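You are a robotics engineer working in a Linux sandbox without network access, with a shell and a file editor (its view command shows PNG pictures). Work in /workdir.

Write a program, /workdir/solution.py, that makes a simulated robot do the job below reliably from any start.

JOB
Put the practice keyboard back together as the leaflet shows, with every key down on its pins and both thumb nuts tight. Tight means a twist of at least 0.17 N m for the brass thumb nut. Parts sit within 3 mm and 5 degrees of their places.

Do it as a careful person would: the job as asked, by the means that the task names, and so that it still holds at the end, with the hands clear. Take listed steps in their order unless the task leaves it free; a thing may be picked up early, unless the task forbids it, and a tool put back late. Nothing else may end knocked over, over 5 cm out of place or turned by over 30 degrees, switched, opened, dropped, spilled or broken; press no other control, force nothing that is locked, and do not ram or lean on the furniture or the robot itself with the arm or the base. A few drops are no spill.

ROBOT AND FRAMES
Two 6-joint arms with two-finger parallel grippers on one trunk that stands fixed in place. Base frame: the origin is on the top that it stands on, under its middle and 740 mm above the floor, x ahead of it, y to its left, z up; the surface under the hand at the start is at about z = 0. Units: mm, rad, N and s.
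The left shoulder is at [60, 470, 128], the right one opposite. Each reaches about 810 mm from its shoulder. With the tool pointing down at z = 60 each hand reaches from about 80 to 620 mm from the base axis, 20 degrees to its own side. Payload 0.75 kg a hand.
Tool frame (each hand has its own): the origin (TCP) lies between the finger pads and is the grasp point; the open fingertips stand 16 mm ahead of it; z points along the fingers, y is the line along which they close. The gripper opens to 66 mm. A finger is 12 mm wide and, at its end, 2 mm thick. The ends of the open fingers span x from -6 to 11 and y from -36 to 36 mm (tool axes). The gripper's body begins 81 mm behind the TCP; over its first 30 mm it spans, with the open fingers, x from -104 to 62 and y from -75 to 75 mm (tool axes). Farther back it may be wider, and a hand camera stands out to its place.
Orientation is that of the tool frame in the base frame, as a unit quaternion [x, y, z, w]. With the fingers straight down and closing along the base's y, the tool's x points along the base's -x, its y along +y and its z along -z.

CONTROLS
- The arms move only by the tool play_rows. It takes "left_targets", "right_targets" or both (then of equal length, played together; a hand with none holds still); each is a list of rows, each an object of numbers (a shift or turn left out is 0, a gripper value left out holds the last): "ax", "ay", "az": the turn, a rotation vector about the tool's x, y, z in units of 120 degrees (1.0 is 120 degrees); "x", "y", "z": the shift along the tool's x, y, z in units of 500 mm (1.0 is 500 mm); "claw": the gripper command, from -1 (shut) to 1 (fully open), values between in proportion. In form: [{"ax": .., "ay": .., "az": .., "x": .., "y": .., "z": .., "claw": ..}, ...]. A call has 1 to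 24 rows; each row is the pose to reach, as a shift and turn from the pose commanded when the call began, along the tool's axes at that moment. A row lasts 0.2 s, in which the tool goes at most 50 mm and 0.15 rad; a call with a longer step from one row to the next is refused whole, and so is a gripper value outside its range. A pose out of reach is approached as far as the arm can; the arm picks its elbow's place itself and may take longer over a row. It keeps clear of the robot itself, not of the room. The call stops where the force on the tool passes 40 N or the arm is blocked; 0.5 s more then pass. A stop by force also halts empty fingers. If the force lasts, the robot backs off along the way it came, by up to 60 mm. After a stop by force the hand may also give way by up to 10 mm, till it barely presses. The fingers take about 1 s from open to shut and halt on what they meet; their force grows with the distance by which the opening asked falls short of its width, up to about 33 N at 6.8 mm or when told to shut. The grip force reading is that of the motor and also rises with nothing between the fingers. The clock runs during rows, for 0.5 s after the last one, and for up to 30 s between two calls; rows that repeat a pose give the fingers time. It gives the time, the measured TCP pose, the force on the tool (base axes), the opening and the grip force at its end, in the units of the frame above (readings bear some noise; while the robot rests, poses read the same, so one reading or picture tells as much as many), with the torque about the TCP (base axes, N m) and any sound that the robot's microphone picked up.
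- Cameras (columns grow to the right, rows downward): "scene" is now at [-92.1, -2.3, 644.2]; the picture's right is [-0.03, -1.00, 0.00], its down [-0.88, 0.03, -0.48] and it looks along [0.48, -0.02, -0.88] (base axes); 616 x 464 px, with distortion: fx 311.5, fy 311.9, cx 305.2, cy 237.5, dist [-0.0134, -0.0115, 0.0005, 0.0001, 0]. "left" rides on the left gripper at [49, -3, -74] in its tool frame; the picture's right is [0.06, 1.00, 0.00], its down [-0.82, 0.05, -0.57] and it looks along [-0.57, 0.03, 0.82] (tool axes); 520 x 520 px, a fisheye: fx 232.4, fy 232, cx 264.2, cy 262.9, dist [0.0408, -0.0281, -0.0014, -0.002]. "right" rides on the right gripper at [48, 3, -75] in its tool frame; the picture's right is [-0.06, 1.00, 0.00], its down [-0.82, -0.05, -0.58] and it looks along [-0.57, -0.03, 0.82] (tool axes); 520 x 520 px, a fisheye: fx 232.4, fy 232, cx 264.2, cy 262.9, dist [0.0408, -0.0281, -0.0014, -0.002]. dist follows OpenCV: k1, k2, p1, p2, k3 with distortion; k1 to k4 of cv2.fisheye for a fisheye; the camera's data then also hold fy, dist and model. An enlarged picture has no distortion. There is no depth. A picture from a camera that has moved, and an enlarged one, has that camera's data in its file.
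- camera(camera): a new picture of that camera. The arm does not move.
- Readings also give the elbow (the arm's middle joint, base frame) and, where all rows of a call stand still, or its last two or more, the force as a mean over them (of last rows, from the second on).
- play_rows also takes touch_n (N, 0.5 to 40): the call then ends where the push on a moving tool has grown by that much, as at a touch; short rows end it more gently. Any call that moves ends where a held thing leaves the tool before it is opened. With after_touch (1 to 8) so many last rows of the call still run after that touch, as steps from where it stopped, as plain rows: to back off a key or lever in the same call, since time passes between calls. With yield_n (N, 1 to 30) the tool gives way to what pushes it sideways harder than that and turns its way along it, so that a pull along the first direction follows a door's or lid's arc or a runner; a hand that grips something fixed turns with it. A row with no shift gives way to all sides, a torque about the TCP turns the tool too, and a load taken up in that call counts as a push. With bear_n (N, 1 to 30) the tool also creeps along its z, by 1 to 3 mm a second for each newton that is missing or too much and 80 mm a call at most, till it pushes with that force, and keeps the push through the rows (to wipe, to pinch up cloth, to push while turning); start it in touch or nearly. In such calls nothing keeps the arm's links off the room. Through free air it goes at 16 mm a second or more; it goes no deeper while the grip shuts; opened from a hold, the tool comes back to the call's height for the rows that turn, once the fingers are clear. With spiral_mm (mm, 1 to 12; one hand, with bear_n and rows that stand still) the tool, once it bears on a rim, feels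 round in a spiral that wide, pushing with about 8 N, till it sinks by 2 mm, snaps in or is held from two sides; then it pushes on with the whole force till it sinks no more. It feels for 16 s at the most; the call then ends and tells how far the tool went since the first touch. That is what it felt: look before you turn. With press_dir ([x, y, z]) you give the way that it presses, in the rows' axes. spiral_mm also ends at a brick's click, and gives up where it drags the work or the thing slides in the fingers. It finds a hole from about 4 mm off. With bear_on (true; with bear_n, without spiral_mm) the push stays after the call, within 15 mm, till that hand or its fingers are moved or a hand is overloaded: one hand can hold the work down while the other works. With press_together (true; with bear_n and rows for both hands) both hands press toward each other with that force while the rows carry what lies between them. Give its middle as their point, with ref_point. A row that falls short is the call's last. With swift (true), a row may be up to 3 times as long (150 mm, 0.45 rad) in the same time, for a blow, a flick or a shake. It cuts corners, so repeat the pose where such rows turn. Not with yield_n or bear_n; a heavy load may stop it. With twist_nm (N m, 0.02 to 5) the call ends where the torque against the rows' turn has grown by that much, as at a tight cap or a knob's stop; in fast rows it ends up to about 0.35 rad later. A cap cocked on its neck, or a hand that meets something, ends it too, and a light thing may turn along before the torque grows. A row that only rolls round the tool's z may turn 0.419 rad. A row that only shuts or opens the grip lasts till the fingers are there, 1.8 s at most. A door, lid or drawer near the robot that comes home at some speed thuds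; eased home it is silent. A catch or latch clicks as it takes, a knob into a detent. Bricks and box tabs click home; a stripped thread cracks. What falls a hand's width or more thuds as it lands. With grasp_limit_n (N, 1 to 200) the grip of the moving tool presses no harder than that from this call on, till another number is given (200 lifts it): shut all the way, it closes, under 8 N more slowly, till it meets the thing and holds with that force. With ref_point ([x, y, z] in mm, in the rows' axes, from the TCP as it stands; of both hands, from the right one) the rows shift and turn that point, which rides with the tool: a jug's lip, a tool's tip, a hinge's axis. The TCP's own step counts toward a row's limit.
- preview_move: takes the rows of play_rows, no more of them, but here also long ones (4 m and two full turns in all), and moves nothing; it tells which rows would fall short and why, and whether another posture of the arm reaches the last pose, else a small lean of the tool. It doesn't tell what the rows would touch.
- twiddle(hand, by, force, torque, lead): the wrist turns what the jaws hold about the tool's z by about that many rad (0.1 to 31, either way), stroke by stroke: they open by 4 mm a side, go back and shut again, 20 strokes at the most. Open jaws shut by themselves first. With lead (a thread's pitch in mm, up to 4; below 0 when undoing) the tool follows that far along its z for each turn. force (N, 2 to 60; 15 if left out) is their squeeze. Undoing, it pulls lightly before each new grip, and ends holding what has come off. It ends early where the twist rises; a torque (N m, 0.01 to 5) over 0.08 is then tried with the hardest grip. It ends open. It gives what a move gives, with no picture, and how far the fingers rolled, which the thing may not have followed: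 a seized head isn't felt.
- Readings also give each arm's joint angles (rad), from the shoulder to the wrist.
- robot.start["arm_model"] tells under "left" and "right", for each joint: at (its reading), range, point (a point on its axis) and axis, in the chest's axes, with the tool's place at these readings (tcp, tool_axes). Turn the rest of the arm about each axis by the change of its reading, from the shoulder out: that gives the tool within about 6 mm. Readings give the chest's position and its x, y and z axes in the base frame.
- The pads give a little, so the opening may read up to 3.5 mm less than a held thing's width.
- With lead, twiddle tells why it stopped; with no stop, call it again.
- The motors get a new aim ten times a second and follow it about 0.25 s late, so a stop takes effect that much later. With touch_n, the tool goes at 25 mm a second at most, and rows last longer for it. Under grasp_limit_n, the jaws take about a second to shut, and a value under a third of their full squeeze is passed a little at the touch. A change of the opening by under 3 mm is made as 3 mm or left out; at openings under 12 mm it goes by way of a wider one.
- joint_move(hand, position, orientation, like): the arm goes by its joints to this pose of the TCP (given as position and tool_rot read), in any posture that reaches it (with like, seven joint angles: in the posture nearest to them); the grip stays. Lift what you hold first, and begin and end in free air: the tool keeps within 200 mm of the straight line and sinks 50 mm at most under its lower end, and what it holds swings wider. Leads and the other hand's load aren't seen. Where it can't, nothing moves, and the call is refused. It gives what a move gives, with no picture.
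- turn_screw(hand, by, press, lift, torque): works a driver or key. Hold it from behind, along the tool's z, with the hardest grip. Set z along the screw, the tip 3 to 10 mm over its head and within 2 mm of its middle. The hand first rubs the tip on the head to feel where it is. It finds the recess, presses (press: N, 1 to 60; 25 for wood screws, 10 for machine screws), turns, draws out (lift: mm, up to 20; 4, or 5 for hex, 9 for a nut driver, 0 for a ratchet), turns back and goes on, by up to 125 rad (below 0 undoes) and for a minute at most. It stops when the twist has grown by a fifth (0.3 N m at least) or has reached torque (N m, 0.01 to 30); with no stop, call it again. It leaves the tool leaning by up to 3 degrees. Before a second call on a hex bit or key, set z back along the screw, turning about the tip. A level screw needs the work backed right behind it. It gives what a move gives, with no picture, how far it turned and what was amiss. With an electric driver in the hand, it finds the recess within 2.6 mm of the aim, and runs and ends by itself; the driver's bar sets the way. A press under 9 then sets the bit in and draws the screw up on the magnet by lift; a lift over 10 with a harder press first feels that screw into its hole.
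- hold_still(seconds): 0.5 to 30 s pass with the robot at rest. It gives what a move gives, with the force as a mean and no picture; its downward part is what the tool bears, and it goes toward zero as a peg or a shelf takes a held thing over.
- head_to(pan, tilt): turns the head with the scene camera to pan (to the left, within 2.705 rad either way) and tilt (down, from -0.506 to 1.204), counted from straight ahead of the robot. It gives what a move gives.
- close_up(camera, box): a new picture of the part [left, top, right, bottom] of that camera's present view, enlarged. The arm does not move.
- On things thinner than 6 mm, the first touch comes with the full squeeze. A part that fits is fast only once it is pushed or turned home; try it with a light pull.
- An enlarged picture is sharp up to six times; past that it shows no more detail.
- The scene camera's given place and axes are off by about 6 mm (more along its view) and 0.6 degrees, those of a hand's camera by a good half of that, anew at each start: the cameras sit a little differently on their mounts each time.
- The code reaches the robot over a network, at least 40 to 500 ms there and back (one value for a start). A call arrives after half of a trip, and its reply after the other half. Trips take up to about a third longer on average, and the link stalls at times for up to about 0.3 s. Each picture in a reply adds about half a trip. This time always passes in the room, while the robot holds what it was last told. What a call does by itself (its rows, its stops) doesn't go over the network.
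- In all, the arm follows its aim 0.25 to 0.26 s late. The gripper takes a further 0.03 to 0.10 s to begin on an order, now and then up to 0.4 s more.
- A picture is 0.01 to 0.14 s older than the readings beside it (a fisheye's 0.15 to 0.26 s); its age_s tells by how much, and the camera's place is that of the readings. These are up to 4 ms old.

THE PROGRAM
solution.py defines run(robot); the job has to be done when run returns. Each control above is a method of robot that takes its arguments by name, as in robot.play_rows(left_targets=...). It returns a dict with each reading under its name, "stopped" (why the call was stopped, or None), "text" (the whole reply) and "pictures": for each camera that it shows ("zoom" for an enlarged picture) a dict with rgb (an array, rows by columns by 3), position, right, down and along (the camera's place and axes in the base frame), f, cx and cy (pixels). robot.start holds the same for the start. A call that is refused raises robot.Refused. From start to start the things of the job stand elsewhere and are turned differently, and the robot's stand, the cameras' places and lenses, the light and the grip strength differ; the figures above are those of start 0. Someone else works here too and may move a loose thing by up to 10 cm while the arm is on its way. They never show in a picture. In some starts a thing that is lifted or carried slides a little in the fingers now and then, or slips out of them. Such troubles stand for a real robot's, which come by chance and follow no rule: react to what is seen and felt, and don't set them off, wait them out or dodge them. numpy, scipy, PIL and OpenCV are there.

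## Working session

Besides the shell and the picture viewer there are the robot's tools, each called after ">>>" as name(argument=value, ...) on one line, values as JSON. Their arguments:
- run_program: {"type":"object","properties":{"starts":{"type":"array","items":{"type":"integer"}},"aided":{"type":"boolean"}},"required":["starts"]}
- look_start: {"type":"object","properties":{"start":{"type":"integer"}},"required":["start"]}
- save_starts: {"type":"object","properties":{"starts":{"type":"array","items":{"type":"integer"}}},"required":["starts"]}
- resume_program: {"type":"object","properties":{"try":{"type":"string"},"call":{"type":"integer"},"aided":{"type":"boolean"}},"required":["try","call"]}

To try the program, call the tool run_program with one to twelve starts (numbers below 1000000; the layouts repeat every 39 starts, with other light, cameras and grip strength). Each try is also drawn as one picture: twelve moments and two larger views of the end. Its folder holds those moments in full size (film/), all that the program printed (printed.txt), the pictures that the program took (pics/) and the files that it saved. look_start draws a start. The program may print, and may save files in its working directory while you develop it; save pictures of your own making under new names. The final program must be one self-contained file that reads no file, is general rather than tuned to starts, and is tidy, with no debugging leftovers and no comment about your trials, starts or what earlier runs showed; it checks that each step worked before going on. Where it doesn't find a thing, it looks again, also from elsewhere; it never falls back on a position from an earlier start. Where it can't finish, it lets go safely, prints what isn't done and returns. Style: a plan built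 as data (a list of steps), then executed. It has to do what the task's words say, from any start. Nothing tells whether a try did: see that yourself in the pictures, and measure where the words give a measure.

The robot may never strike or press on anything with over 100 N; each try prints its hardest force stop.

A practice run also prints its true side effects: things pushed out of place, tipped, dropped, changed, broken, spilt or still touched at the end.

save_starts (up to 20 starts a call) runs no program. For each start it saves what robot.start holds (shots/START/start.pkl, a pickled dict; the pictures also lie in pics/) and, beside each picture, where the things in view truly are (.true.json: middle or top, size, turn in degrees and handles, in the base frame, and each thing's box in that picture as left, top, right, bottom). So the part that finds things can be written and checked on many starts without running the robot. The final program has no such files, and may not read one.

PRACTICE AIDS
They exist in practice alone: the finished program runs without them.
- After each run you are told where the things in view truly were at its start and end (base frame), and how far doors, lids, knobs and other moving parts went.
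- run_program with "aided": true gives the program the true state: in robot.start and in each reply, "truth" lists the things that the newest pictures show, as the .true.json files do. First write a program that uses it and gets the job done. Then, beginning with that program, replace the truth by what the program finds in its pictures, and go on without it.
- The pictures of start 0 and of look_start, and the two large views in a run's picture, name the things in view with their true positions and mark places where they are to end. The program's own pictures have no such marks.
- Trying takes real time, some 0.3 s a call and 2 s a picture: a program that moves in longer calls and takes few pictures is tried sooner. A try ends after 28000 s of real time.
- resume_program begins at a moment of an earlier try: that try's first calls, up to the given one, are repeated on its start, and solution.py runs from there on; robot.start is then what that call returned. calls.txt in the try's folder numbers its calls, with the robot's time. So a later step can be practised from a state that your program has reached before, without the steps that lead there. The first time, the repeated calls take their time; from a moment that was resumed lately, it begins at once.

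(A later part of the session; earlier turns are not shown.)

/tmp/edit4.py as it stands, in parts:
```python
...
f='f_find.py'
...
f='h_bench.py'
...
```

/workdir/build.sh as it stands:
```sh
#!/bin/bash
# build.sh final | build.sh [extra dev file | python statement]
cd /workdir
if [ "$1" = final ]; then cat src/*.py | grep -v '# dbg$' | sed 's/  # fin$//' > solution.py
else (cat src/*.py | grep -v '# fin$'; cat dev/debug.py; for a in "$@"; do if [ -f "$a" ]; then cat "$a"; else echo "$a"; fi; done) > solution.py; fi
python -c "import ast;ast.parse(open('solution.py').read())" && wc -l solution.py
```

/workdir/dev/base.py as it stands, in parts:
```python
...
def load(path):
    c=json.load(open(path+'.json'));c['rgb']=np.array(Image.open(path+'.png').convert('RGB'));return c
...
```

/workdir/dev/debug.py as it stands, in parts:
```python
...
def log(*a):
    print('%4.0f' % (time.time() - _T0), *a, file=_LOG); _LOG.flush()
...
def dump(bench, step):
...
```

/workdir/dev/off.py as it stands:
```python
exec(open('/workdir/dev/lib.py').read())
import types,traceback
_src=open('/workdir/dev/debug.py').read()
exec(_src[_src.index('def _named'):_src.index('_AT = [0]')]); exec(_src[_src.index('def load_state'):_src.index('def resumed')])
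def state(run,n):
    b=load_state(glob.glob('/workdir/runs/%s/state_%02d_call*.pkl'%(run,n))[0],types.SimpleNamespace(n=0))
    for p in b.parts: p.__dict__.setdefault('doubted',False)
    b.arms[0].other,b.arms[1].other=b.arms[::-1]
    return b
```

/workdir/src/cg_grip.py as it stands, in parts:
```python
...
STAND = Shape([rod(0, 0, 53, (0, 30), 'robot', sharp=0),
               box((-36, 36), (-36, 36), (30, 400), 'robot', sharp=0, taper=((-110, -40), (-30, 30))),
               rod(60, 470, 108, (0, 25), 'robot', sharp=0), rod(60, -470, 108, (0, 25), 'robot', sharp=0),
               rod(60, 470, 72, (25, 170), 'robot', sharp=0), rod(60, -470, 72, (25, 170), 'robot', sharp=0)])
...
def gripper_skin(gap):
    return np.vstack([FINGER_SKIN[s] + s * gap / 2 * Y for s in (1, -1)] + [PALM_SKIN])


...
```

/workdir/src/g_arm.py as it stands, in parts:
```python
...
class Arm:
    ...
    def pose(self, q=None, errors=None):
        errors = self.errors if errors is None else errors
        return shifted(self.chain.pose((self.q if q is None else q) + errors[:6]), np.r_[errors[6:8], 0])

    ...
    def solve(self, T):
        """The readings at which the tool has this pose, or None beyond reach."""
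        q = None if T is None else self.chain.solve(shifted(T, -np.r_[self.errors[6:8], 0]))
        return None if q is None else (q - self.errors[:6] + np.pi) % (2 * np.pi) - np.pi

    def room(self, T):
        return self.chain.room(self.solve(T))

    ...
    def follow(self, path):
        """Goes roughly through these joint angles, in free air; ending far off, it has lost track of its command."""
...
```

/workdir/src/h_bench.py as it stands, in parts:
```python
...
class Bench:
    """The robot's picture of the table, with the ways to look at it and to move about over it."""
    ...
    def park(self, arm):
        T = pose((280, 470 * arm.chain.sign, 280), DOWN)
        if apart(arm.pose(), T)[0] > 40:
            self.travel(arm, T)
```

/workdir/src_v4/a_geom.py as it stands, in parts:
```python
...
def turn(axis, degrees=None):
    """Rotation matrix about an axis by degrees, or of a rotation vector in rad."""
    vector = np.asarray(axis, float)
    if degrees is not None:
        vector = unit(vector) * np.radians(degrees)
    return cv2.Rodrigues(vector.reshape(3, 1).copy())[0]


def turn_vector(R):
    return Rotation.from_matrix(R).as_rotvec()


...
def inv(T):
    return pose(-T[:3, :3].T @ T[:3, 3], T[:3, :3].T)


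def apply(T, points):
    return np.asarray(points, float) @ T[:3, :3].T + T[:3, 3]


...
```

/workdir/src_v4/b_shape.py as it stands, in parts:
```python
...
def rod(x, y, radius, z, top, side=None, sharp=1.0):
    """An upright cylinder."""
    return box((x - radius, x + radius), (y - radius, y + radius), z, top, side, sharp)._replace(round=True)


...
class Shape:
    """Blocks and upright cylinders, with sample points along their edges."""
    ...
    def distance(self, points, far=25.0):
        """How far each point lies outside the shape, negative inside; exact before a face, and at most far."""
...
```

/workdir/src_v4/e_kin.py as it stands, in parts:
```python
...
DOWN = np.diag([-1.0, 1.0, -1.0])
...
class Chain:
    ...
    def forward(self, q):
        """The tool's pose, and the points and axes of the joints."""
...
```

View /workdir/runs/033_start166/film.png

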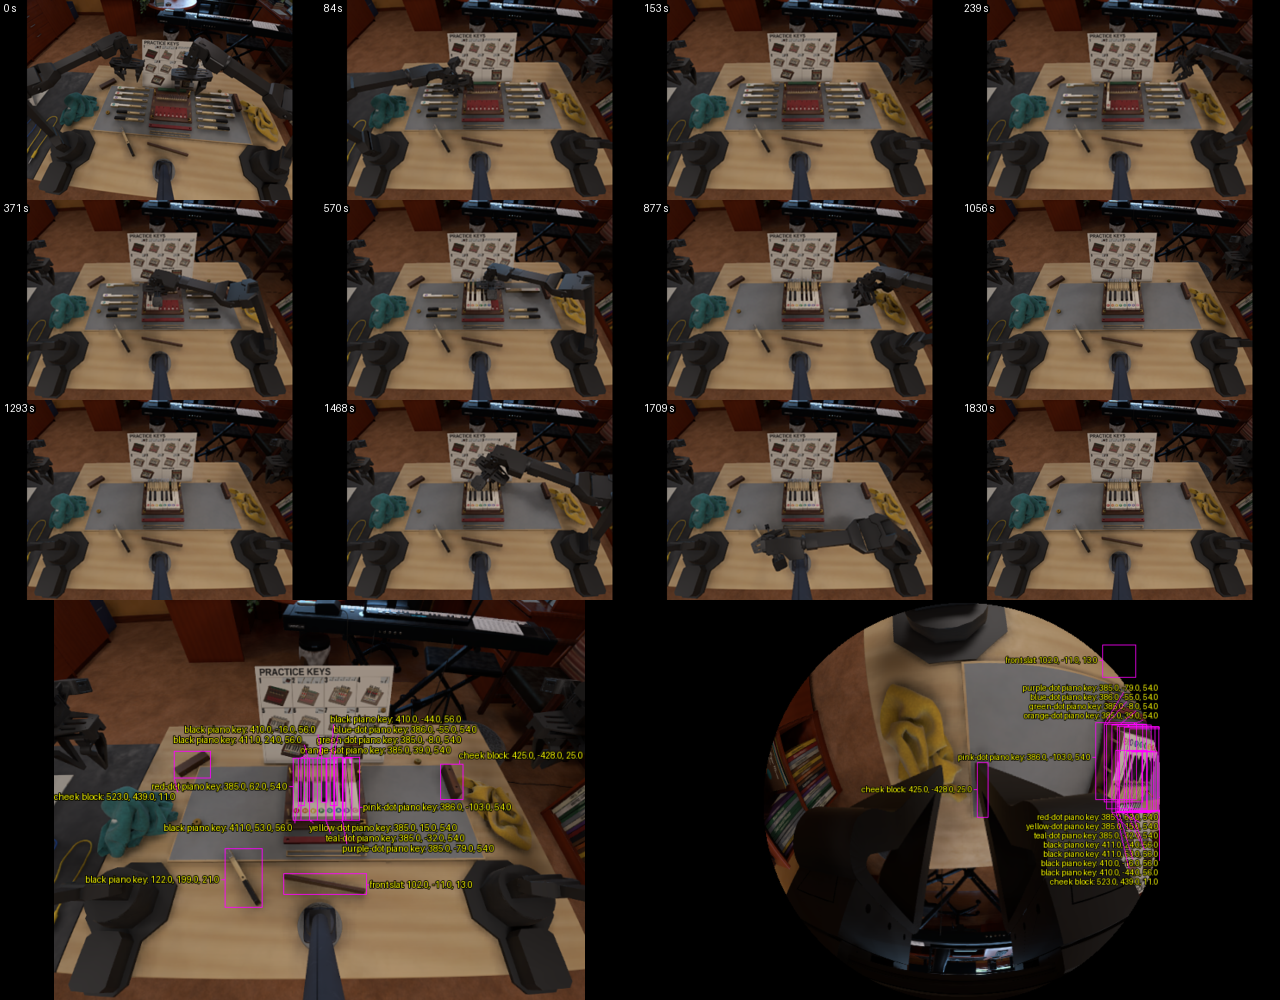

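```bash
cd /workdir && cat > dev/prev.py <<'P'

def run(robot):
    bench = Bench(robot)
    rng = np.random.default_rng(1)
    out = []
    for arm in bench.arms:
        bench.park(arm)
    arm = bench.arms[1]
    arm.follow([arm.solve(pose((230, -100, 150), DOWN))])
    while len(out) < 900:
        p = np.array([rng.uniform(-40, 220), rng.uniform(-420, 260), rng.uniform(20, 170)])
        R = turn(Z, rng.uniform(0, 360)) @ turn(Y, rng.uniform(-45, 45)) @ DOWN
        T = pose(p, R)
        q = arm.solve(T)
        if arm.chain.room(q) < 0.1 or q[2] - arm.chain.crook < 0.22:
            continue
        origin, rows = inv(arm.chain.pose(arm.aim)), []
        for share in (0.25, 0.5, 0.75, 1):
            D = origin @ arm.chain.pose(arm.aim + (q - arm.aim) * share)
            values = np.r_[D[:3, 3] / 500, turn_vector(D[:3, :3]) / np.radians(120)]
            rows.append(dict(zip(('x', 'y', 'z', 'ax', 'ay', 'az'), values.tolist())))
        try:
            r = robot.preview_move(right_targets=rows)
        except robot.Refused as e:
            log('refused', e); continue
        if len(out) < 12: log({k: v for k, v in r.items() if k != 'pictures'})
        out.append((q, T, r['text']))
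    pickle.dump(out, open('prev.pkl', 'wb'))
P
./build.sh dev/prev.py
```

```text
2387 solution.py
```

>>> run_program(starts=[166], aided=true)

```text
start 166: the program ran to its end; ended at 169 s after 903 calls; force stops 0; side effects: none; picture: runs/034_start166/film.png
truly, at the start (base frame, mm): red-dot piano key middle [431.0, 242.0, 22.0], turned 180.0 degrees; orange-dot piano key middle [485.0, -282.0, 22.0], turned 0.0 degrees; yellow-dot piano key middle [327.0, -282.0, 22.0], turned 0.0 degrees; green-dot piano key middle [480.0, 242.0, 22.0], turned 180.0 degrees; teal-dot piano key middle [336.0, 242.0, 22.0], turned 180.0 degrees; blue-dot piano key middle [379.0, -282.0, 22.0], turned 0.0 degrees; purple-dot piano key middle [392.0, 242.0, 22.0], turned 180.0 degrees; pink-dot piano key middle [433.0, -282.0, 22.0], turned 0.0 degrees; black piano key middle [290.0, 217.0, 24.0], turned 180.0 degrees; black piano key middle [247.0, 217.0, 24.0], turned 180.0 degrees; black piano key middle [122.0, 199.0, 21.0], turned -54.0 degrees; black piano key middle [282.0, -257.0, 24.0], turned 0.0 degrees; black piano key middle [237.0, -257.0, 24.0], turned 0.0 degrees; cheek block middle [523.0, 439.0, 11.0], turned 47.0 degrees; cheek block middle [425.0, -428.0, 25.0], turned -90.0 degrees; front slat middle [102.0, -11.0, 13.0], turned -101.0 degrees
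truly, at the end (base frame, mm): red-dot piano key middle [431.0, 242.0, 22.0], turned 180.0 degrees; orange-dot piano key middle [485.0, -282.0, 22.0], turned 0.0 degrees; yellow-dot piano key middle [327.0, -282.0, 22.0], turned 0.0 degrees; green-dot piano key middle [480.0, 242.0, 22.0], turned 180.0 degrees; teal-dot piano key middle [336.0, 242.0, 22.0], turned 180.0 degrees; blue-dot piano key middle [379.0, -282.0, 22.0], turned 0.0 degrees; purple-dot piano key middle [392.0, 242.0, 22.0], turned 180.0 degrees; pink-dot piano key middle [433.0, -282.0, 22.0], turned 0.0 degrees; black piano key middle [290.0, 217.0, 24.0], turned 180.0 degrees; black piano key middle [247.0, 217.0, 24.0], turned 180.0 degrees; black piano key middle [122.0, 199.0, 21.0], turned -54.0 degrees; black piano key middle [282.0, -257.0, 24.0], turned 0.0 degrees; black piano key middle [237.0, -257.0, 24.0], turned 0.0 degrees; cheek block middle [523.0, 439.0, 11.0], turned 47.0 degrees; cheek block middle [425.0, -428.0, 25.0], turned -90.0 degrees; front slat middle [102.0, -11.0, 13.0], turned -101.0 degrees
```

```bash
cd /workdir && cut -c1-600 runs/034_start166/log.txt | sed -n 6,14p; python - <<'P'
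import pickle,re,collections
o=pickle.load(open('runs/034_start166/prev.pkl','rb'))
c=collections.Counter(re.sub(r'-?\d+\.?\d*','N',l) for _,_,t in o for l in re.split(r'[\n;]',t))
for k,v in c.most_common(25): print(v,k[:260])
P
```

```text
   7 {'stopped': None, 'text': 'every row is in reach', 'every row is in reach': '', 'truth': [{'name': 'red-dot piano key', 'centre': [431.0, 242.0, 22.0], 'size': [22.0, 220.0, 27.0], 'yaw': 180.0, 'tilt': 0, 'foot_top_z': [8.0, 35.0]}, {'name': 'orange-dot piano key', 'centre': [485.0, -282.0, 22.0], 'size': [22.0, 220.0, 27.0], 'yaw': 0.0, 'tilt': 0, 'foot_top_z': [8.0, 35.0]}, {'name': 'yellow-dot piano key', 'centre': [327.0, -282.0, 22.0], 'size': [22.0, 220.0, 27.0], 'yaw': 0.0, 'tilt': 0, 'foot_top_z': [8.0, 35.0]}, {'name': 'green-dot piano key', 'centre': [480.0, 242.0, 22.0], 'size
   7 {'stopped': None, 'text': 'every row is in reach', 'every row is in reach': '', 'truth': [{'name': 'red-dot piano key', 'centre': [431.0, 242.0, 22.0], 'size': [22.0, 220.0, 27.0], 'yaw': 180.0, 'tilt': 0, 'foot_top_z': [8.0, 35.0]}, {'name': 'orange-dot piano key', 'centre': [485.0, -282.0, 22.0], 'size': [22.0, 220.0, 27.0], 'yaw': 0.0, 'tilt': 0, 'foot_top_z': [8.0, 35.0]}, {'name': 'yellow-dot piano key', 'centre': [327.0, -282.0, 22.0], 'size': [22.0, 220.0, 27.0], 'yaw': 0.0, 'tilt': 0, 'foot_top_z': [8.0, 35.0]}, {'name': 'green-dot piano key', 'centre': [480.0, 242.0, 22.0], 'size
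   7 {'stopped': None, 'text': 'every row is in reach', 'every row is in reach': '', 'truth': [{'name': 'red-dot piano key', 'centre': [431.0, 242.0, 22.0], 'size': [22.0, 220.0, 27.0], 'yaw': 180.0, 'tilt': 0, 'foot_top_z': [8.0, 35.0]}, {'name': 'orange-dot piano key', 'centre': [485.0, -282.0, 22.0], 'size': [22.0, 220.0, 27.0], 'yaw': 0.0, 'tilt': 0, 'foot_top_z': [8.0, 35.0]}, {'name': 'yellow-dot piano key', 'centre': [327.0, -282.0, 22.0], 'size': [22.0, 220.0, 27.0], 'yaw': 0.0, 'tilt': 0, 'foot_top_z': [8.0, 35.0]}, {'name': 'green-dot piano key', 'centre': [480.0, 242.0, 22.0], 'size
   7 {'stopped': None, 'text': 'every row is in reach', 'every row is in reach': '', 'truth': [{'name': 'red-dot piano key', 'centre': [431.0, 242.0, 22.0], 'size': [22.0, 220.0, 27.0], 'yaw': 180.0, 'tilt': 0, 'foot_top_z': [8.0, 35.0]}, {'name': 'orange-dot piano key', 'centre': [485.0, -282.0, 22.0], 'size': [22.0, 220.0, 27.0], 'yaw': 0.0, 'tilt': 0, 'foot_top_z': [8.0, 35.0]}, {'name': 'yellow-dot piano key', 'centre': [327.0, -282.0, 22.0], 'size': [22.0, 220.0, 27.0], 'yaw': 0.0, 'tilt': 0, 'foot_top_z': [8.0, 35.0]}, {'name': 'green-dot piano key', 'centre': [480.0, 242.0, 22.0], 'size
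   8 {'stopped': None, 'text': 'every row is in reach', 'every row is in reach': '', 'truth': [{'name': 'red-dot piano key', 'centre': [431.0, 242.0, 22.0], 'size': [22.0, 220.0, 27.0], 'yaw': 180.0, 'tilt': 0, 'foot_top_z': [8.0, 35.0]}, {'name': 'orange-dot piano key', 'centre': [485.0, -282.0, 22.0], 'size': [22.0, 220.0, 27.0], 'yaw': 0.0, 'tilt': 0, 'foot_top_z': [8.0, 35.0]}, {'name': 'yellow-dot piano key', 'centre': [327.0, -282.0, 22.0], 'size': [22.0, 220.0, 27.0], 'yaw': 0.0, 'tilt': 0, 'foot_top_z': [8.0, 35.0]}, {'name': 'green-dot piano key', 'centre': [480.0, 242.0, 22.0], 'size
   8 {'stopped': None, 'text': 'every row is in reach', 'every row is in reach': '', 'truth': [{'name': 'red-dot piano key', 'centre': [431.0, 242.0, 22.0], 'size': [22.0, 220.0, 27.0], 'yaw': 180.0, 'tilt': 0, 'foot_top_z': [8.0, 35.0]}, {'name': 'orange-dot piano key', 'centre': [485.0, -282.0, 22.0], 'size': [22.0, 220.0, 27.0], 'yaw': 0.0, 'tilt': 0, 'foot_top_z': [8.0, 35.0]}, {'name': 'yellow-dot piano key', 'centre': [327.0, -282.0, 22.0], 'size': [22.0, 220.0, 27.0], 'yaw': 0.0, 'tilt': 0, 'foot_top_z': [8.0, 35.0]}, {'name': 'green-dot piano key', 'centre': [480.0, 242.0, 22.0], 'size
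   8 {'stopped': None, 'text': 'every row is in reach', 'every row is in reach': '', 'truth': [{'name': 'red-dot piano key', 'centre': [431.0, 242.0, 22.0], 'size': [22.0, 220.0, 27.0], 'yaw': 180.0, 'tilt': 0, 'foot_top_z': [8.0, 35.0]}, {'name': 'orange-dot piano key', 'centre': [485.0, -282.0, 22.0], 'size': [22.0, 220.0, 27.0], 'yaw': 0.0, 'tilt': 0, 'foot_top_z': [8.0, 35.0]}, {'name': 'yellow-dot piano key', 'centre': [327.0, -282.0, 22.0], 'size': [22.0, 220.0, 27.0], 'yaw': 0.0, 'tilt': 0, 'foot_top_z': [8.0, 35.0]}, {'name': 'green-dot piano key', 'centre': [480.0, 242.0, 22.0], 'size
   8 {'stopped': None, 'text': "right hand would fall short: row 4 (row 4: the arm would meet the robot's body; short by 110.0 mm and 0.454 rad; no clear posture reaches the last pose from here)", 'right hand would fall short': "row 4 (row 4: the arm would meet the robot's body; short by 110.0 mm and 0.454 rad; no clear posture reaches the last pose from here)", 'truth': [{'name': 'red-dot piano key', 'centre': [431.0, 242.0, 22.0], 'size': [22.0, 220.0, 27.0], 'yaw': 180.0, 'tilt': 0, 'foot_top_z': [8.0, 35.0]}, {'name': 'orange-dot piano key', 'centre': [485.0, -282.0, 22.0], 'size': [22.0, 
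   8 {'stopped': None, 'text': 'every row is in reach', 'every row is in reach': '', 'truth': [{'name': 'red-dot piano key', 'centre': [431.0, 242.0, 22.0], 'size': [22.0, 220.0, 27.0], 'yaw': 180.0, 'tilt': 0, 'foot_top_z': [8.0, 35.0]}, {'name': 'orange-dot piano key', 'centre': [485.0, -282.0, 22.0], 'size': [22.0, 220.0, 27.0], 'yaw': 0.0, 'tilt': 0, 'foot_top_z': [8.0, 35.0]}, {'name': 'yellow-dot piano key', 'centre': [327.0, -282.0, 22.0], 'size': [22.0, 220.0, 27.0], 'yaw': 0.0, 'tilt': 0, 'foot_top_z': [8.0, 35.0]}, {'name': 'green-dot piano key', 'centre': [480.0, 242.0, 22.0], 'size
527 every row is in reach
373  short by N mm and N rad
159  another posture of the arm reaches the last pose)
157 right hand would fall short: row N (row N: the arm would meet the robot's body
134  no clear posture reaches the last pose from here)
119 right hand would fall short: row N (row N: joint N at its end (N is at the shoulder)
80  no clear posture reaches the last pose from here
80  it does with the tool turned by [N, N, N] rad about the base axes)
48 right hand would fall short: row N, N (row N: joint N at its end (N is at the shoulder)
45 right hand would fall short: row N, N (row N: the arm would meet the robot's body
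4 right hand would fall short: row N (row N: the arm is stretched
```

```bash
cd /workdir && cat dev/lib.py | head -20; cat > /tmp/p1.py <<'P'
exec(open('/workdir/dev/off.py').read())
b=state('033_start166',4);arm=b.arms[1]
o=pickle.load(open('runs/034_start166/prev.pkl','rb'))
TR=Shape(STAND.solids[:2]);OWN=Shape(STAND.solids[2:])
rows=[]
for q,T,t in o:
    if 'every row' in t: lab=0
    elif "robot's body" in t and 'another posture' not in t: lab=1
    elif "robot's body" in t: lab=2
    else: continue
    Tq,pts,_=arm.chain.forward(q)
    hand=apply(Tq,gripper_skin(66))
    fore=np.linspace(pts[2],pts[3],30);link=np.linspace(pts[3],apply(Tq,-100*Z),8)
    d=lambda S,p:S.distance(p,200.).min()
    rows.append((lab,d(TR,hand),d(TR,fore),d(TR,link),d(OWN,hand),*q,*T[:3,3]))
R=np.array(rows);np.save('/tmp/R.npy',R)
np.set_printoptions(precision=1,suppress=True,linewidth=200)
print(np.bincount(R[:,0].astype(int)),arm.chain.upper,arm.chain.fore,arm.chain.hand,arm.chain.range)
for c,n in ((1,'hand'),(2,'fore'),(3,'link'),(4,'own')):
    print(n,'free: least',np.sort(R[R[:,0]==0,c])[:14])
bad=R[R[:,0]>=1]
lim=[np.sort(R[R[:,0]==0,c])[0] for c in (1,2,3,4)]
un=bad[np.all(bad[:,1:5]>lim,1)]
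print(len(bad),len(un));print(un[np.argsort(un[:,1])])
P
python /tmp/p1.py
```

```text
import glob,pickle,json,sys,time
for _f in sorted(glob.glob('/workdir/src/*.py')): exec(compile(open(_f).read(),_f,'exec'))
from PIL import Image
def log(*a):print(*a)
def keep(*a,**k):pass
np.set_printoptions(precision=2,suppress=True,linewidth=200)
def loadpic(path):
    path=path[:-4] if path.endswith('.png') else path
    c=json.load(open(path+'.json'));c['rgb']=np.array(Image.open(path+'.png').convert('RGB'));return c
def overlay(view,world,bodies=None,scale=2,gain=1.0,colour=(0,255,255),box=None):
    im=np.clip(cv2.resize(view.rgb,None,fx=scale,fy=scale,interpolation=cv2.INTER_CUBIC).astype(float)*gain,0,255).astype(np.uint8)
    bodies=[i for i in range(len(world)) if world[i][0].owner is not None] if bodies is None else bodies
    if len(bodies):
        e=Edges(view,[world[i] for i in bodies]+[w for i,w in enumerate(world) if i not in bodies]+view.grippers,len(bodies),pitch=3,limit=6000)
        for p in e.pixels:
            u,v=np.rint((p+.5)*scale-.5).astype(int);im[v,u]=colour
            if scale>=3: im[v:v+2,u:u+2]=colour
    if box is not None: im=im[int(box[1]*scale):int(box[3]*scale),int(box[0]*scale):int(box[2]*scale)]
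    return im
def sheet(ims,cols,out='/workdir/pics/tmp.png',scale=1):
[527 181  21] 305.8971886108141 300.04882935948945 199.74751562910615 [[-3.1  3.1]
 [-1.8  1.2]
 [ 0.   3.1]
 [-3.1  3.1]
 [-1.8  2.2]
 [-3.1  3.1]]
hand free: least [-28.1 -27.5 -26.6 -23.4 -22.8 -20.3 -19.7 -19.4 -18.  -16.2 -15.7 -14.2 -13.6 -13.5]
fore free: least [ 7.4 10.5 12.6 13.7 17.4 21.1 24.3 26.5 27.1 33.4 34.1 37.3 38.2 39.7]
link free: least [10.2 10.5 11.6 12.6 17.4 21.1 24.3 31.5 33.6 34.1 37.3 38.2 39.6 39.7]
own free: least [-41.6 -34.  -32.1 -23.9 -18.8 -17.5 -15.2 -14.  -13.7 -12.6 -12.4 -11.4 -10.8  -9.3]
202 107
[[   1.   -28.    26.2 ...   96.   -53.7   41.6]
 [   1.   -27.9   76.5 ...   47.6   48.8   52.8]
 [   1.   -27.6  106.8 ...   49.8   37.    51.3]
 ...
 [   1.   200.   200.  ...   32.2 -374.9   41.9]
 [   1.   200.   200.  ...   34.8 -373.8   70.1]
 [   1.   200.   200.  ...   -7.7 -367.3  107.2]]
```

```bash
cd /workdir && cat > /tmp/p2.py <<'P'
exec(open('/workdir/dev/off.py').read())
b=state('033_start166',4);arm=b.arms[1]
o=pickle.load(open('runs/034_start166/prev.pkl','rb'))
np.set_printoptions(precision=0,suppress=True,linewidth=200,threshold=100000)
sk=gripper_skin(66)
D=[]
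for q,T,t in o:
    if 'every row' in t: lab=0
    elif "robot's body" in t and 'another posture' not in t: lab=1
    else: continue
    Tq,pts,_=arm.chain.forward(q)
    D.append((lab,Tq,pts,q))
    if lab==0:
        d=STAND.distance(apply(Tq,sk),200.)
        if d.min()<-10: print('free',d.min().round(),sk[d.argmin()],apply(Tq,sk[d.argmin()]))
pickle.dump(D,open('/tmp/D.pkl','wb'))
for lab,Tq,pts,q in D:
    if lab:
        d=STAND.distance(apply(Tq,sk),200.);fore=np.linspace(pts[2],pts[3],30);f=STAND.distance(fore,200.)
        if d.min()>0 and f.min()>20: print('bad',d.min().round(),sk[d.argmin()],apply(Tq,sk[d.argmin()]),f.min().round(),fore[f.argmin()],np.degrees(q))
P
python /tmp/p2.py
```

```text
free -24.0 [ 64. -13. -93.] [  63. -422.  143.]
free -32.0 [-106.  -26. -124.] [  64. -435.  138.]
free -13.0 [-32.  76. -81.] [-16. -20. 198.]
free -12.0 [-31.  47. -52.] [-18. -21. 200.]
free -23.0 [  32.   38. -112.] [-31.  -7. 239.]
free -23.0 [-68.  26. -88.] [-18.  11. 159.]
free -19.0 [-11. -44.  -5.] [  15. -441.  144.]
free -19.0 [ -68.   26. -106.] [-15.  14. 164.]
free -14.0 [ 32.  76. -81.] [-12. -20. 190.]
free -18.0 [  32.  -76. -112.] [-16. -16. 134.]
free -10.0 [-32.  76. -81.] [  1. -20. 149.]
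free -20.0 [-106.   26.  -88.] [ -9.   3. 150.]
free -42.0 [ 9. 37. 13.] [  74. -443.  128.]
free -28.0 [  32.  -16. -215.] [-32.  -1. 222.]
free -11.0 [ 28. -64. -52.] [ 107. -434.  159.]
free -34.0 [-2. 37. 13.] [  88. -444.  136.]
free -12.0 [-32. -76. -81.] [ 105. -431.  151.]
free -15.0 [ 18.  57. -34.] [  94. -424.  155.]
free -13.0 [ 16. -53. -24.] [  42. -416.  157.]
free -12.0 [-106.   26. -142.] [ -9. -14. 190.]
free -10.0 [ -32.   57. -112.] [ -8. -23. 193.]
free -14.0 [ 28. -64. -52.] [ -7.  20. 155.]
free -11.0 [  64.  -13. -102.] [   5. -445.  147.]
free -14.0 [ 18. -57. -34.] [ 117. -460.  153.]
free -11.0 [ 32. -76. -81.] [  3. -21. 138.]
free -18.0 [-11. -44.  -5.] [  84. -421.  146.]
free -12.0 [-32. -76. -81.] [ -9.  15. 190.]
free -14.0 [ -32.   76. -112.] [-19.  10. 229.]
free -14.0 [ 64.  13. -83.] [ 105. -433.  149.]
free -16.0 [  32.    0. -215.] [-30.  14. 272.]
free -20.0 [  32.  -32. -215.] [-37. -12. 268.]
free -27.0 [  32.   32. -215.] [-32.  -6. 221.]
free -16.0 [  32.   16. -215.] [-44.  15. 340.]
free -27.0 [  32.   76. -112.] [-30.  -5. 217.]
bad 10.0 [ 8. 36. 16.] [  55. -388.   94.] 116.0 [  44. -284.  286.] [ 95. -21. 142.  -9.  89. -15.]
bad 6.0 [ -16.  -76. -112.] [ 108. -408.  162.] 83.0 [ 150. -344.  251.] [ 54. -29. 153.   6.  56.  90.]
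bad 3.0 [ 32. -76. -81.] [  34. -400.  120.] 77.0 [   9. -330.  247.] [110. -23. 154.   8.  54.  53.]
bad 2.0 [-32.  76. -81.] [ 127. -439.  135.] 86.0 [ 204. -406.  253.] [  24.  -26.  152.   10.   60. -129.]
bad 2.0 [-16. -76. -81.] [  46. -398.  162.] 90.0 [ -39. -342.  255.] [128. -22. 150. -34.  79. 138.]
bad 6.0 [ 32. -76. -81.] [ 129. -432.  150.] 97.0 [ 200. -388.  267.] [ 30. -30. 150.   2.  61.  63.]
bad 19.0 [-22.  57. -34.] [  53. -345.   44.] 89.0 [ -11. -326.  253.] [116.  -4. 149. -38.  63. -34.]
bad 1.0 [-32. -76. -81.] [   8. -420.  122.] 79.0 [ -60. -388.  249.] [146. -21. 153. -15.  57. 132.]
bad 2.0 [  0.  76. -96.] [ 120. -427.  158.] 86.0 [ 149. -351.  256.] [ 53. -28. 153. -29.  67. -58.]
bad 13.0 [-32. -76. -81.] [ 102. -396.  160.] 104.0 [ 139. -320.  274.] [ 62. -23. 147. -15.  69. 137.]
bad 11.0 [ 32. -76. -81.] [ 135. -436.  127.] 85.0 [ 188. -388.  255.] [ 32. -24. 152.   5.  56.  49.]
bad 1.0 [  64.  -13. -102.] [ 102. -411.  134.] 70.0 [ 143. -380.  240.] [ 47. -36. 159.  -5.  49.  27.]
bad 16.0 [ -1. -36.  16.] [ 144. -380.   41.] 97.0 [ 147. -325.  265.] [ 59. -19. 147. -15.  65. 140.]
bad 15.0 [ 28. -64. -52.] [  59. -383.  147.] 111.0 [  56. -293.  281.] [ 91. -23. 144.  14.  79.  31.]
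```

```bash
cd /workdir && ls -t dev/*.py *.py | head -40; ls shots | wc -l; sed -n 20,60p dev/lib.py; cat listodd.py; python listodd.py | cut -c1-230
```

```text
solution.py
dev/prev.py
dev/seq.py
dev/crop2.py
dev/ends.py
dev/off.py
dev/debug.py
dev/t1.py
dev/crop.py
dev/drop.py
dev/nuteval.py
dev/nutpics.py
dev/x10.py
dev/x9.py
dev/x8.py
dev/found.py
dev/b.py
dev/d.py
dev/c.py
dev/x7.py
dev/x6.py
show.py
dev/lib.py
dev/x5.py
dev/x4.py
dev/x0.py
dev/cal2.py
dev/cal1.py
dev/x3.py
dev/x2.py
dev/x1.py
dev/ba4.py
dev/pm.py
dev/ba3.py
dev/ba.py
dev/ba2.py
dev/grid.py
dev/e3.py
dev/e2.py
dev/tv.py
39
def sheet(ims,cols,out='/workdir/pics/tmp.png',scale=1):
    h=max(i.shape[0] for i in ims);w=max(i.shape[1] for i in ims);rows=-(-len(ims)//cols)
    M=np.zeros((h*rows,w*cols,3),np.uint8)
    for k,i in enumerate(ims):M[k//cols*h:k//cols*h+i.shape[0],k%cols*w:k%cols*w+i.shape[1]]=i
    if scale!=1:M=cv2.resize(M,None,fx=scale,fy=scale,interpolation=cv2.INTER_AREA)
    Image.fromarray(M).save(out)
MAT0=Shape([box((-161,161),(-428,428),(0,8),'mat','wood',sharp=0)])
NAMES={'red-':0,'oran':1,'yell':2,'gree':3,'teal':4,'blue':5,'purp':6,'pink':7}
def truth_world(truth,y0):
    W=[(FRAME,pose((402.7,y0,0))),(MAT0,pose((331,y0,0)))]
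    for t in truth:
        n=t['name'][:4]
        if t['tilt']>0: continue
        sh=WHITE_KEYS[NAMES[n]] if n in NAMES else {'blac':BLACK_KEY,'chee':CHEEK,'fron':SLAT}[n]
        R=turn(Z,t['yaw']+{'chee':90,'fron':0}.get(n,90))
        W.append((sh,pose(np.array(t['centre'])-R@sh.middle,R)))
        W[-1][1][2,3]=t['foot_top_z'][0]
    return W
def darkmask(view):
    g=cv2.GaussianBlur(view.rgb,(0,0),1.5).astype(float);d=((g.max(2)<62)&(g.max(2)-g.min(2)<22)).astype(np.uint8)
    d=cv2.morphologyEx(d,cv2.MORPH_OPEN,np.ones((3,3)))
    n,l=cv2.connectedComponents(d);m=l==l[505,260];m[:215]=0
    return cv2.dilate(m.astype(np.uint8),np.ones((11,11)))>0
def render(view,world,step=1):
    w,h=view.size;uv=np.stack(np.meshgrid(np.arange(0,w,step),np.arange(0,h,step)),-1)
    r=view.rays(uv.reshape(-1,2));c=np.concatenate([trace(world,view.T[:3,3],r[i:i+20000])[3] for i in range(0,len(r),20000)])
    return (np.exp(c)-14).reshape(uv.shape[0],uv.shape[1],3).clip(0,255).astype(np.uint8)
def refine(items,shape,sig_pose,sig_face=1.0,reach=3,cam=False):
    """items: (views, world, body indices sharing one motion[, masks]); returns offsets of the faces of shape"""
    nf=len(shape.solids)*6;H=np.eye(nf)/sig_face**2;g=np.zeros(nf)
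    for views,world,B in items:
        Js=[];Ks=[];os_=[];ws=[]
        for v in views:
            e=Edges(v,world+v.grippers,len(B),pitch=3,limit=3000)
            if not len(e):continue
            off,bel=e.match(reach);K=np.zeros((len(e),nf))
            for i in range(len(e)):
                sh,T=world[e.body[i]]
                if sh is not shape:continue
                s=e.sample[i];o=sh.owner[s];ed=sh.edge[s]
                sl=e.slope[i]@T[:3,:3]
import json,pickle,collections
import numpy as np
nom={'red':(431,262),'ora':(485,-262),'yel':(327,-262),'gre':(480,262),'tea':(336,262),'blu':(379,-262),'pur':(392,262),'pin':(433,-262)}
noms=[(290,237),(247,237),(204,237),(282,-237),(237,-237),(425,408),(425,-408),(185,0)]+list(nom.values())
for s in range(39):
    T={}
    for c in ('scene','left','right'):
        for t in json.load(open(f'shots/{s}/pics/000_{c}.true.json'))['things']:
            T[(t['name'],tuple(t['centre']))]=t
    ys=[t['centre'][1]-nom[t['name'][:3]][1] for t in T.values() if t['name'][:3] in nom]
    y0=np.median(ys)
    xs=[t['centre'][0]-nom[t['name'][:3]][0] for t in T.values() if t['name'][:3] in nom]
    x0=np.median(xs)
    out=[]
    for t in T.values():
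        p=(t['centre'][0]-x0,t['centre'][1]-y0)
        if min(np.hypot(p[0]-a,p[1]-b) for a,b in noms)>2 or t['tilt']!=0:
            out.append(f"{t['name'][:6]}{[int(v) for v in t['centre']]} yaw{t['yaw']:.0f} tilt{t['tilt']}")
    print(s,len(T),x0,y0,' | '.join(out))
0 16 0.0 -70.0 orange[543, -408, 9] yaw-92 tilt90 | cheek [533, 255, 17] yaw177 tilt0
1 16 0.0 80.0 cheek [516, 539, 11] yaw-115 tilt90
2 16 0.0 -20.0 black [151, 219, 22] yaw32 tilt7 | black [153, -251, 22] yaw-134 tilt6 | front [126, -53, 4] yaw80 tilt90
3 16 0.0 -20.0 black [133, 224, 21] yaw-130 tilt5 | cheek [462, 425, 23] yaw110 tilt13 | front [80, -226, 13] yaw-64 tilt0
4 16 0.0 30.0 black [143, 257, 22] yaw-115 tilt5 | cheek [517, 484, 11] yaw90 tilt90
5 16 0.0 -20.0 black [118, 202, 21] yaw103 tilt4 | black [177, -249, 24] yaw14 tilt0
6 16 0.0 -20.0 black [33, 182, 16] yaw-178 tilt0
7 16 0.0 -20.0 cheek [500, 440, 11] yaw-102 tilt90 | cheek [445, -432, 25] yaw101 tilt0
8 16 0.0 -20.0 black [130, 184, 21] yaw114 tilt4
9 16 0.0 -20.0 orange[478, -269, 22] yaw180 tilt0 | black [138, 190, 21] yaw140 tilt5 | front [171, -241, 21] yaw100 tilt0
10 16 0.0 -20.0 black [122, 199, 21] yaw-54 tilt4 | cheek [523, 439, 11] yaw47 tilt90 | front [102, -11, 13] yaw-101 tilt0
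11 16 0.0 30.0 black [28, 227, 16] yaw-170 tilt0 | cheek [420, 477, 24] yaw169 tilt7
12 16 0.0 -20.0 cheek [477, 413, 25] yaw-126 tilt0
13 16 0.0 -20.0 black [119, 225, 16] yaw-166 tilt0 | black [174, -249, 24] yaw32 tilt0 | cheek [472, -434, 25] yaw98 tilt0
14 16 0.0 -20.0 black [125, 193, 21] yaw71 tilt4 | cheek [494, 448, 11] yaw65 tilt90 | cheek [471, -436, 25] yaw-80 tilt0 | front [135, -229, 18] yaw118 tilt6
15 16 0.0 -20.0 black [154, 220, 22] yaw30 tilt8 | front [136, -99, 18] yaw-70 tilt7
16 16 0.0 -20.0 black [143, 181, 22] yaw-69 tilt4 | black [180, -269, 24] yaw20 tilt0 | cheek [501, -466, 24] yaw160 tilt7 | front [103, -33, 13] yaw-100 tilt0
17 16 0.0 30.0 blue-d[525, -355, 14] yaw1 tilt0 | black [148, 255, 21] yaw154 tilt8 | cheek [464, 448, 25] yaw-68 tilt0
18 16 0.0 -20.0 black [63, 144, 16] yaw147 tilt0
19 16 0.0 -20.0 black [132, 224, 21] yaw44 tilt5 | cheek [465, 398, 25] yaw82 tilt0 | cheek [548, -405, 11] yaw171 tilt90
20 16 0.0 -20.0 cheek [544, 321, 11] yaw169 tilt90 | front [100, -39, 13] yaw-92 tilt0
21 16 0.0 -20.0 black [164, 248, 23] yaw140 tilt8 | black [180, -290, 24] yaw11 tilt0 | front [90, -40, 13] yaw93 tilt0
22 16 0.0 30.0 black [137, 276, 21] yaw-40 tilt5 | black [182, -269, 24] yaw-4 tilt0 | cheek [411, 442, 25] yaw81 tilt0
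23 16 0.0 -20.0 black [154, 254, 22] yaw146 tilt7 | cheek [483, 403, 25] yaw66 tilt0
24 16 0.0 -20.0 black [142, 243, 22] yaw127 tilt5 | cheek [463, 444, 11] yaw89 tilt90 | cheek [497, -426, 25] yaw99 tilt0
25 16 0.0 80.0 black [139, 272, 22] yaw66 tilt4 | cheek [477, 506, 25] yaw-93 tilt0 | front [172, -34, 21] yaw103 tilt0
26 16 0.0 -20.0 black [111, 181, 20] yaw-101 tilt3 | black [225, -318, 24] yaw6 tilt0 | cheek [547, 376, 11] yaw159 tilt90 | front [143, -197, 20] yaw-2 tilt4
27 16 0.0 -20.0 cheek [508, 422, 24] yaw-72 tilt15
28 16 0.0 80.0 black [45, 197, 16] yaw155 tilt0 | cheek [500, -325, 25] yaw-94 tilt0
29 16 0.0 -20.0 black [63, 169, 16] yaw-170 tilt0 | cheek [511, 428, 23] yaw114 tilt11 | cheek [399, -435, 25] yaw101 tilt0 | front [96, -93, 13] yaw99 tilt0
30 16 0.0 30.0 black [140, 257, 21] yaw-149 tilt6 | cheek [517, 440, 25] yaw-85 tilt8
31 16 0.0 -20.0 black [140, 203, 21] yaw-49 tilt5 | cheek [478, 425, 24] yaw-52 tilt9
32 16 0.0 -70.0 black [175, 163, 24] yaw-157 tilt0 | front [70, -167, 13] yaw-135 tilt0
33 16 0.0 -20.0 black [143, 225, 22] yaw120 tilt5 | cheek [521, 408, 24] yaw91 tilt7 | cheek [531, -428, 23] yaw88 tilt6 | front [133, -208, 17] yaw-111 tilt6
34 16 0.0 -20.0 black [136, 251, 21] yaw145 tilt6 | cheek [453, 432, 23] yaw39 tilt7
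35 16 0.0 -20.0 front [97, -78, 13] yaw-89 tilt0
36 16 0.0 80.0 black [35, 251, 16] yaw24 tilt0 | cheek [440, 525, 24] yaw-33 tilt7 | cheek [528, -340, 24] yaw64 tilt7
37 16 0.0 -20.0 black [149, 187, 22] yaw-36 tilt7 | cheek [481, 430, 17] yaw-90 tilt0 | front [177, -266, 21] yaw-104 tilt0
38 16 0.0 30.0 red-do[515, 388, 22] yaw0 tilt0 | black [143, 253, 21] yaw148 tilt7 | front [223, 32, 21] yaw85 tilt0
```

```bash
cd /workdir && python - <<'P'
import re,glob,numpy as np
M=[]
for f in sorted(glob.glob('runs/033_*/log.txt')):
    if '166' in f: continue
    for l in open(f):
        if 'follow' in l:
            m=re.findall(r'\[([^\]]*)\]',l)
            M.append((f[5:17],l.split()[0],l.split()[2],np.array(m[0].split(),float),np.array(m[1].split(),float)))
np.set_printoptions(precision=1,suppress=True,linewidth=200)
print(len(M))
for m in M:
    if m[4][0]>13.5 or m[4][1]>1.9: print(*m)
P
cat > /tmp/p3.py <<'P'
exec(open('/workdir/dev/off.py').read())
D=pickle.load(open('/tmp/D.pkl','rb'));sk=gripper_skin(66)
for extra,rad,hm in ((20,30,0),(20,25,0),(20,30,-5),(20,30,-10),(22,35,0)):
    K=Shape(STAND.solids[:2]+[rod(60,s*470,r+extra,(0,z+extra),'robot',sharp=0) for s in (1,-1) for r,z in ((108,25),(72,170))])
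    R=np.array([(lab,min(K.distance(apply(T,sk)).min()-hm,K.distance(np.linspace(p[2],p[3],10),60.).min()-rad)) for lab,T,p,q in D])
    print(extra,rad,hm,'bad passed',np.sort(R[(R[:,0]==1),1])[-5:],'free refused',np.sum((R[:,0]==0)&(R[:,1]<0)),'of',np.sum(R[:,0]==0))
P
python /tmp/p3.py
```

```text
686
033_start159 1591 left [  0. -19. -20.   7.  11.   1.] [14.   1.6]
033_start159 2229 left [ -4. -20. -10.  12.  -5. -12.] [13.9  2.4]
033_start176 2203 right [ -5. -17. -20.  -2.  19.   7.] [14.5  1.2]
033_start181 1536 right [ -2. -14. -20.   8.  11.  -7.] [14.   1.2]
033_start181 2742 right [  0.   1. -52.   1.  21.  -5.] [15.5  1.7]
033_start186 2317 left [-36.   4.  -2. -33. -19.  -7.] [14.8  2.9]
033_start186 2338 left [-43. -16.  -3. -40.  -8.   0.] [24.4  3.1]
033_start186 2358 left [-40.   9. -17. -29.  -1.  -5.] [14.9  2.9]
033_start186 2384 left [-48.  -5.  -9. -28.  -3.  -6.] [20.5  2.5]
033_start186 2412 left [-47.  -7.  -8. -15.   1.  -7.] [18.4  2.2]
033_start186 2449 left [-32. -26.  16.  -9. -12.  -1.] [19.2  2.2]
033_start186 3881 left [-32.  -1. -19. -16.   3.   6.] [15.2  2.1]
033_start186 3934 left [-29. -12. -11.  -5.   2.  -9.] [18.1  1.7]
033_start186 4173 right [-10. -18.  -7.   6.  -8.   5.] [8.3 2.2]
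20 30 0 bad passed [-4.95 -4.61 -4.07 -2.38 -1.28] free refused 86 of 527
20 25 0 bad passed [-4.95 -4.61 -4.07 -2.38 -1.28] free refused 85 of 527
20 30 -5 bad passed [0.05 0.39 0.93 2.62 3.72] free refused 75 of 527
20 30 -10 bad passed [5.05 5.39 5.93 7.62 8.72] free refused 60 of 527
22 35 0 bad passed [-6.61 -6.07 -4.95 -3.28 -2.38] free refused 89 of 527
```

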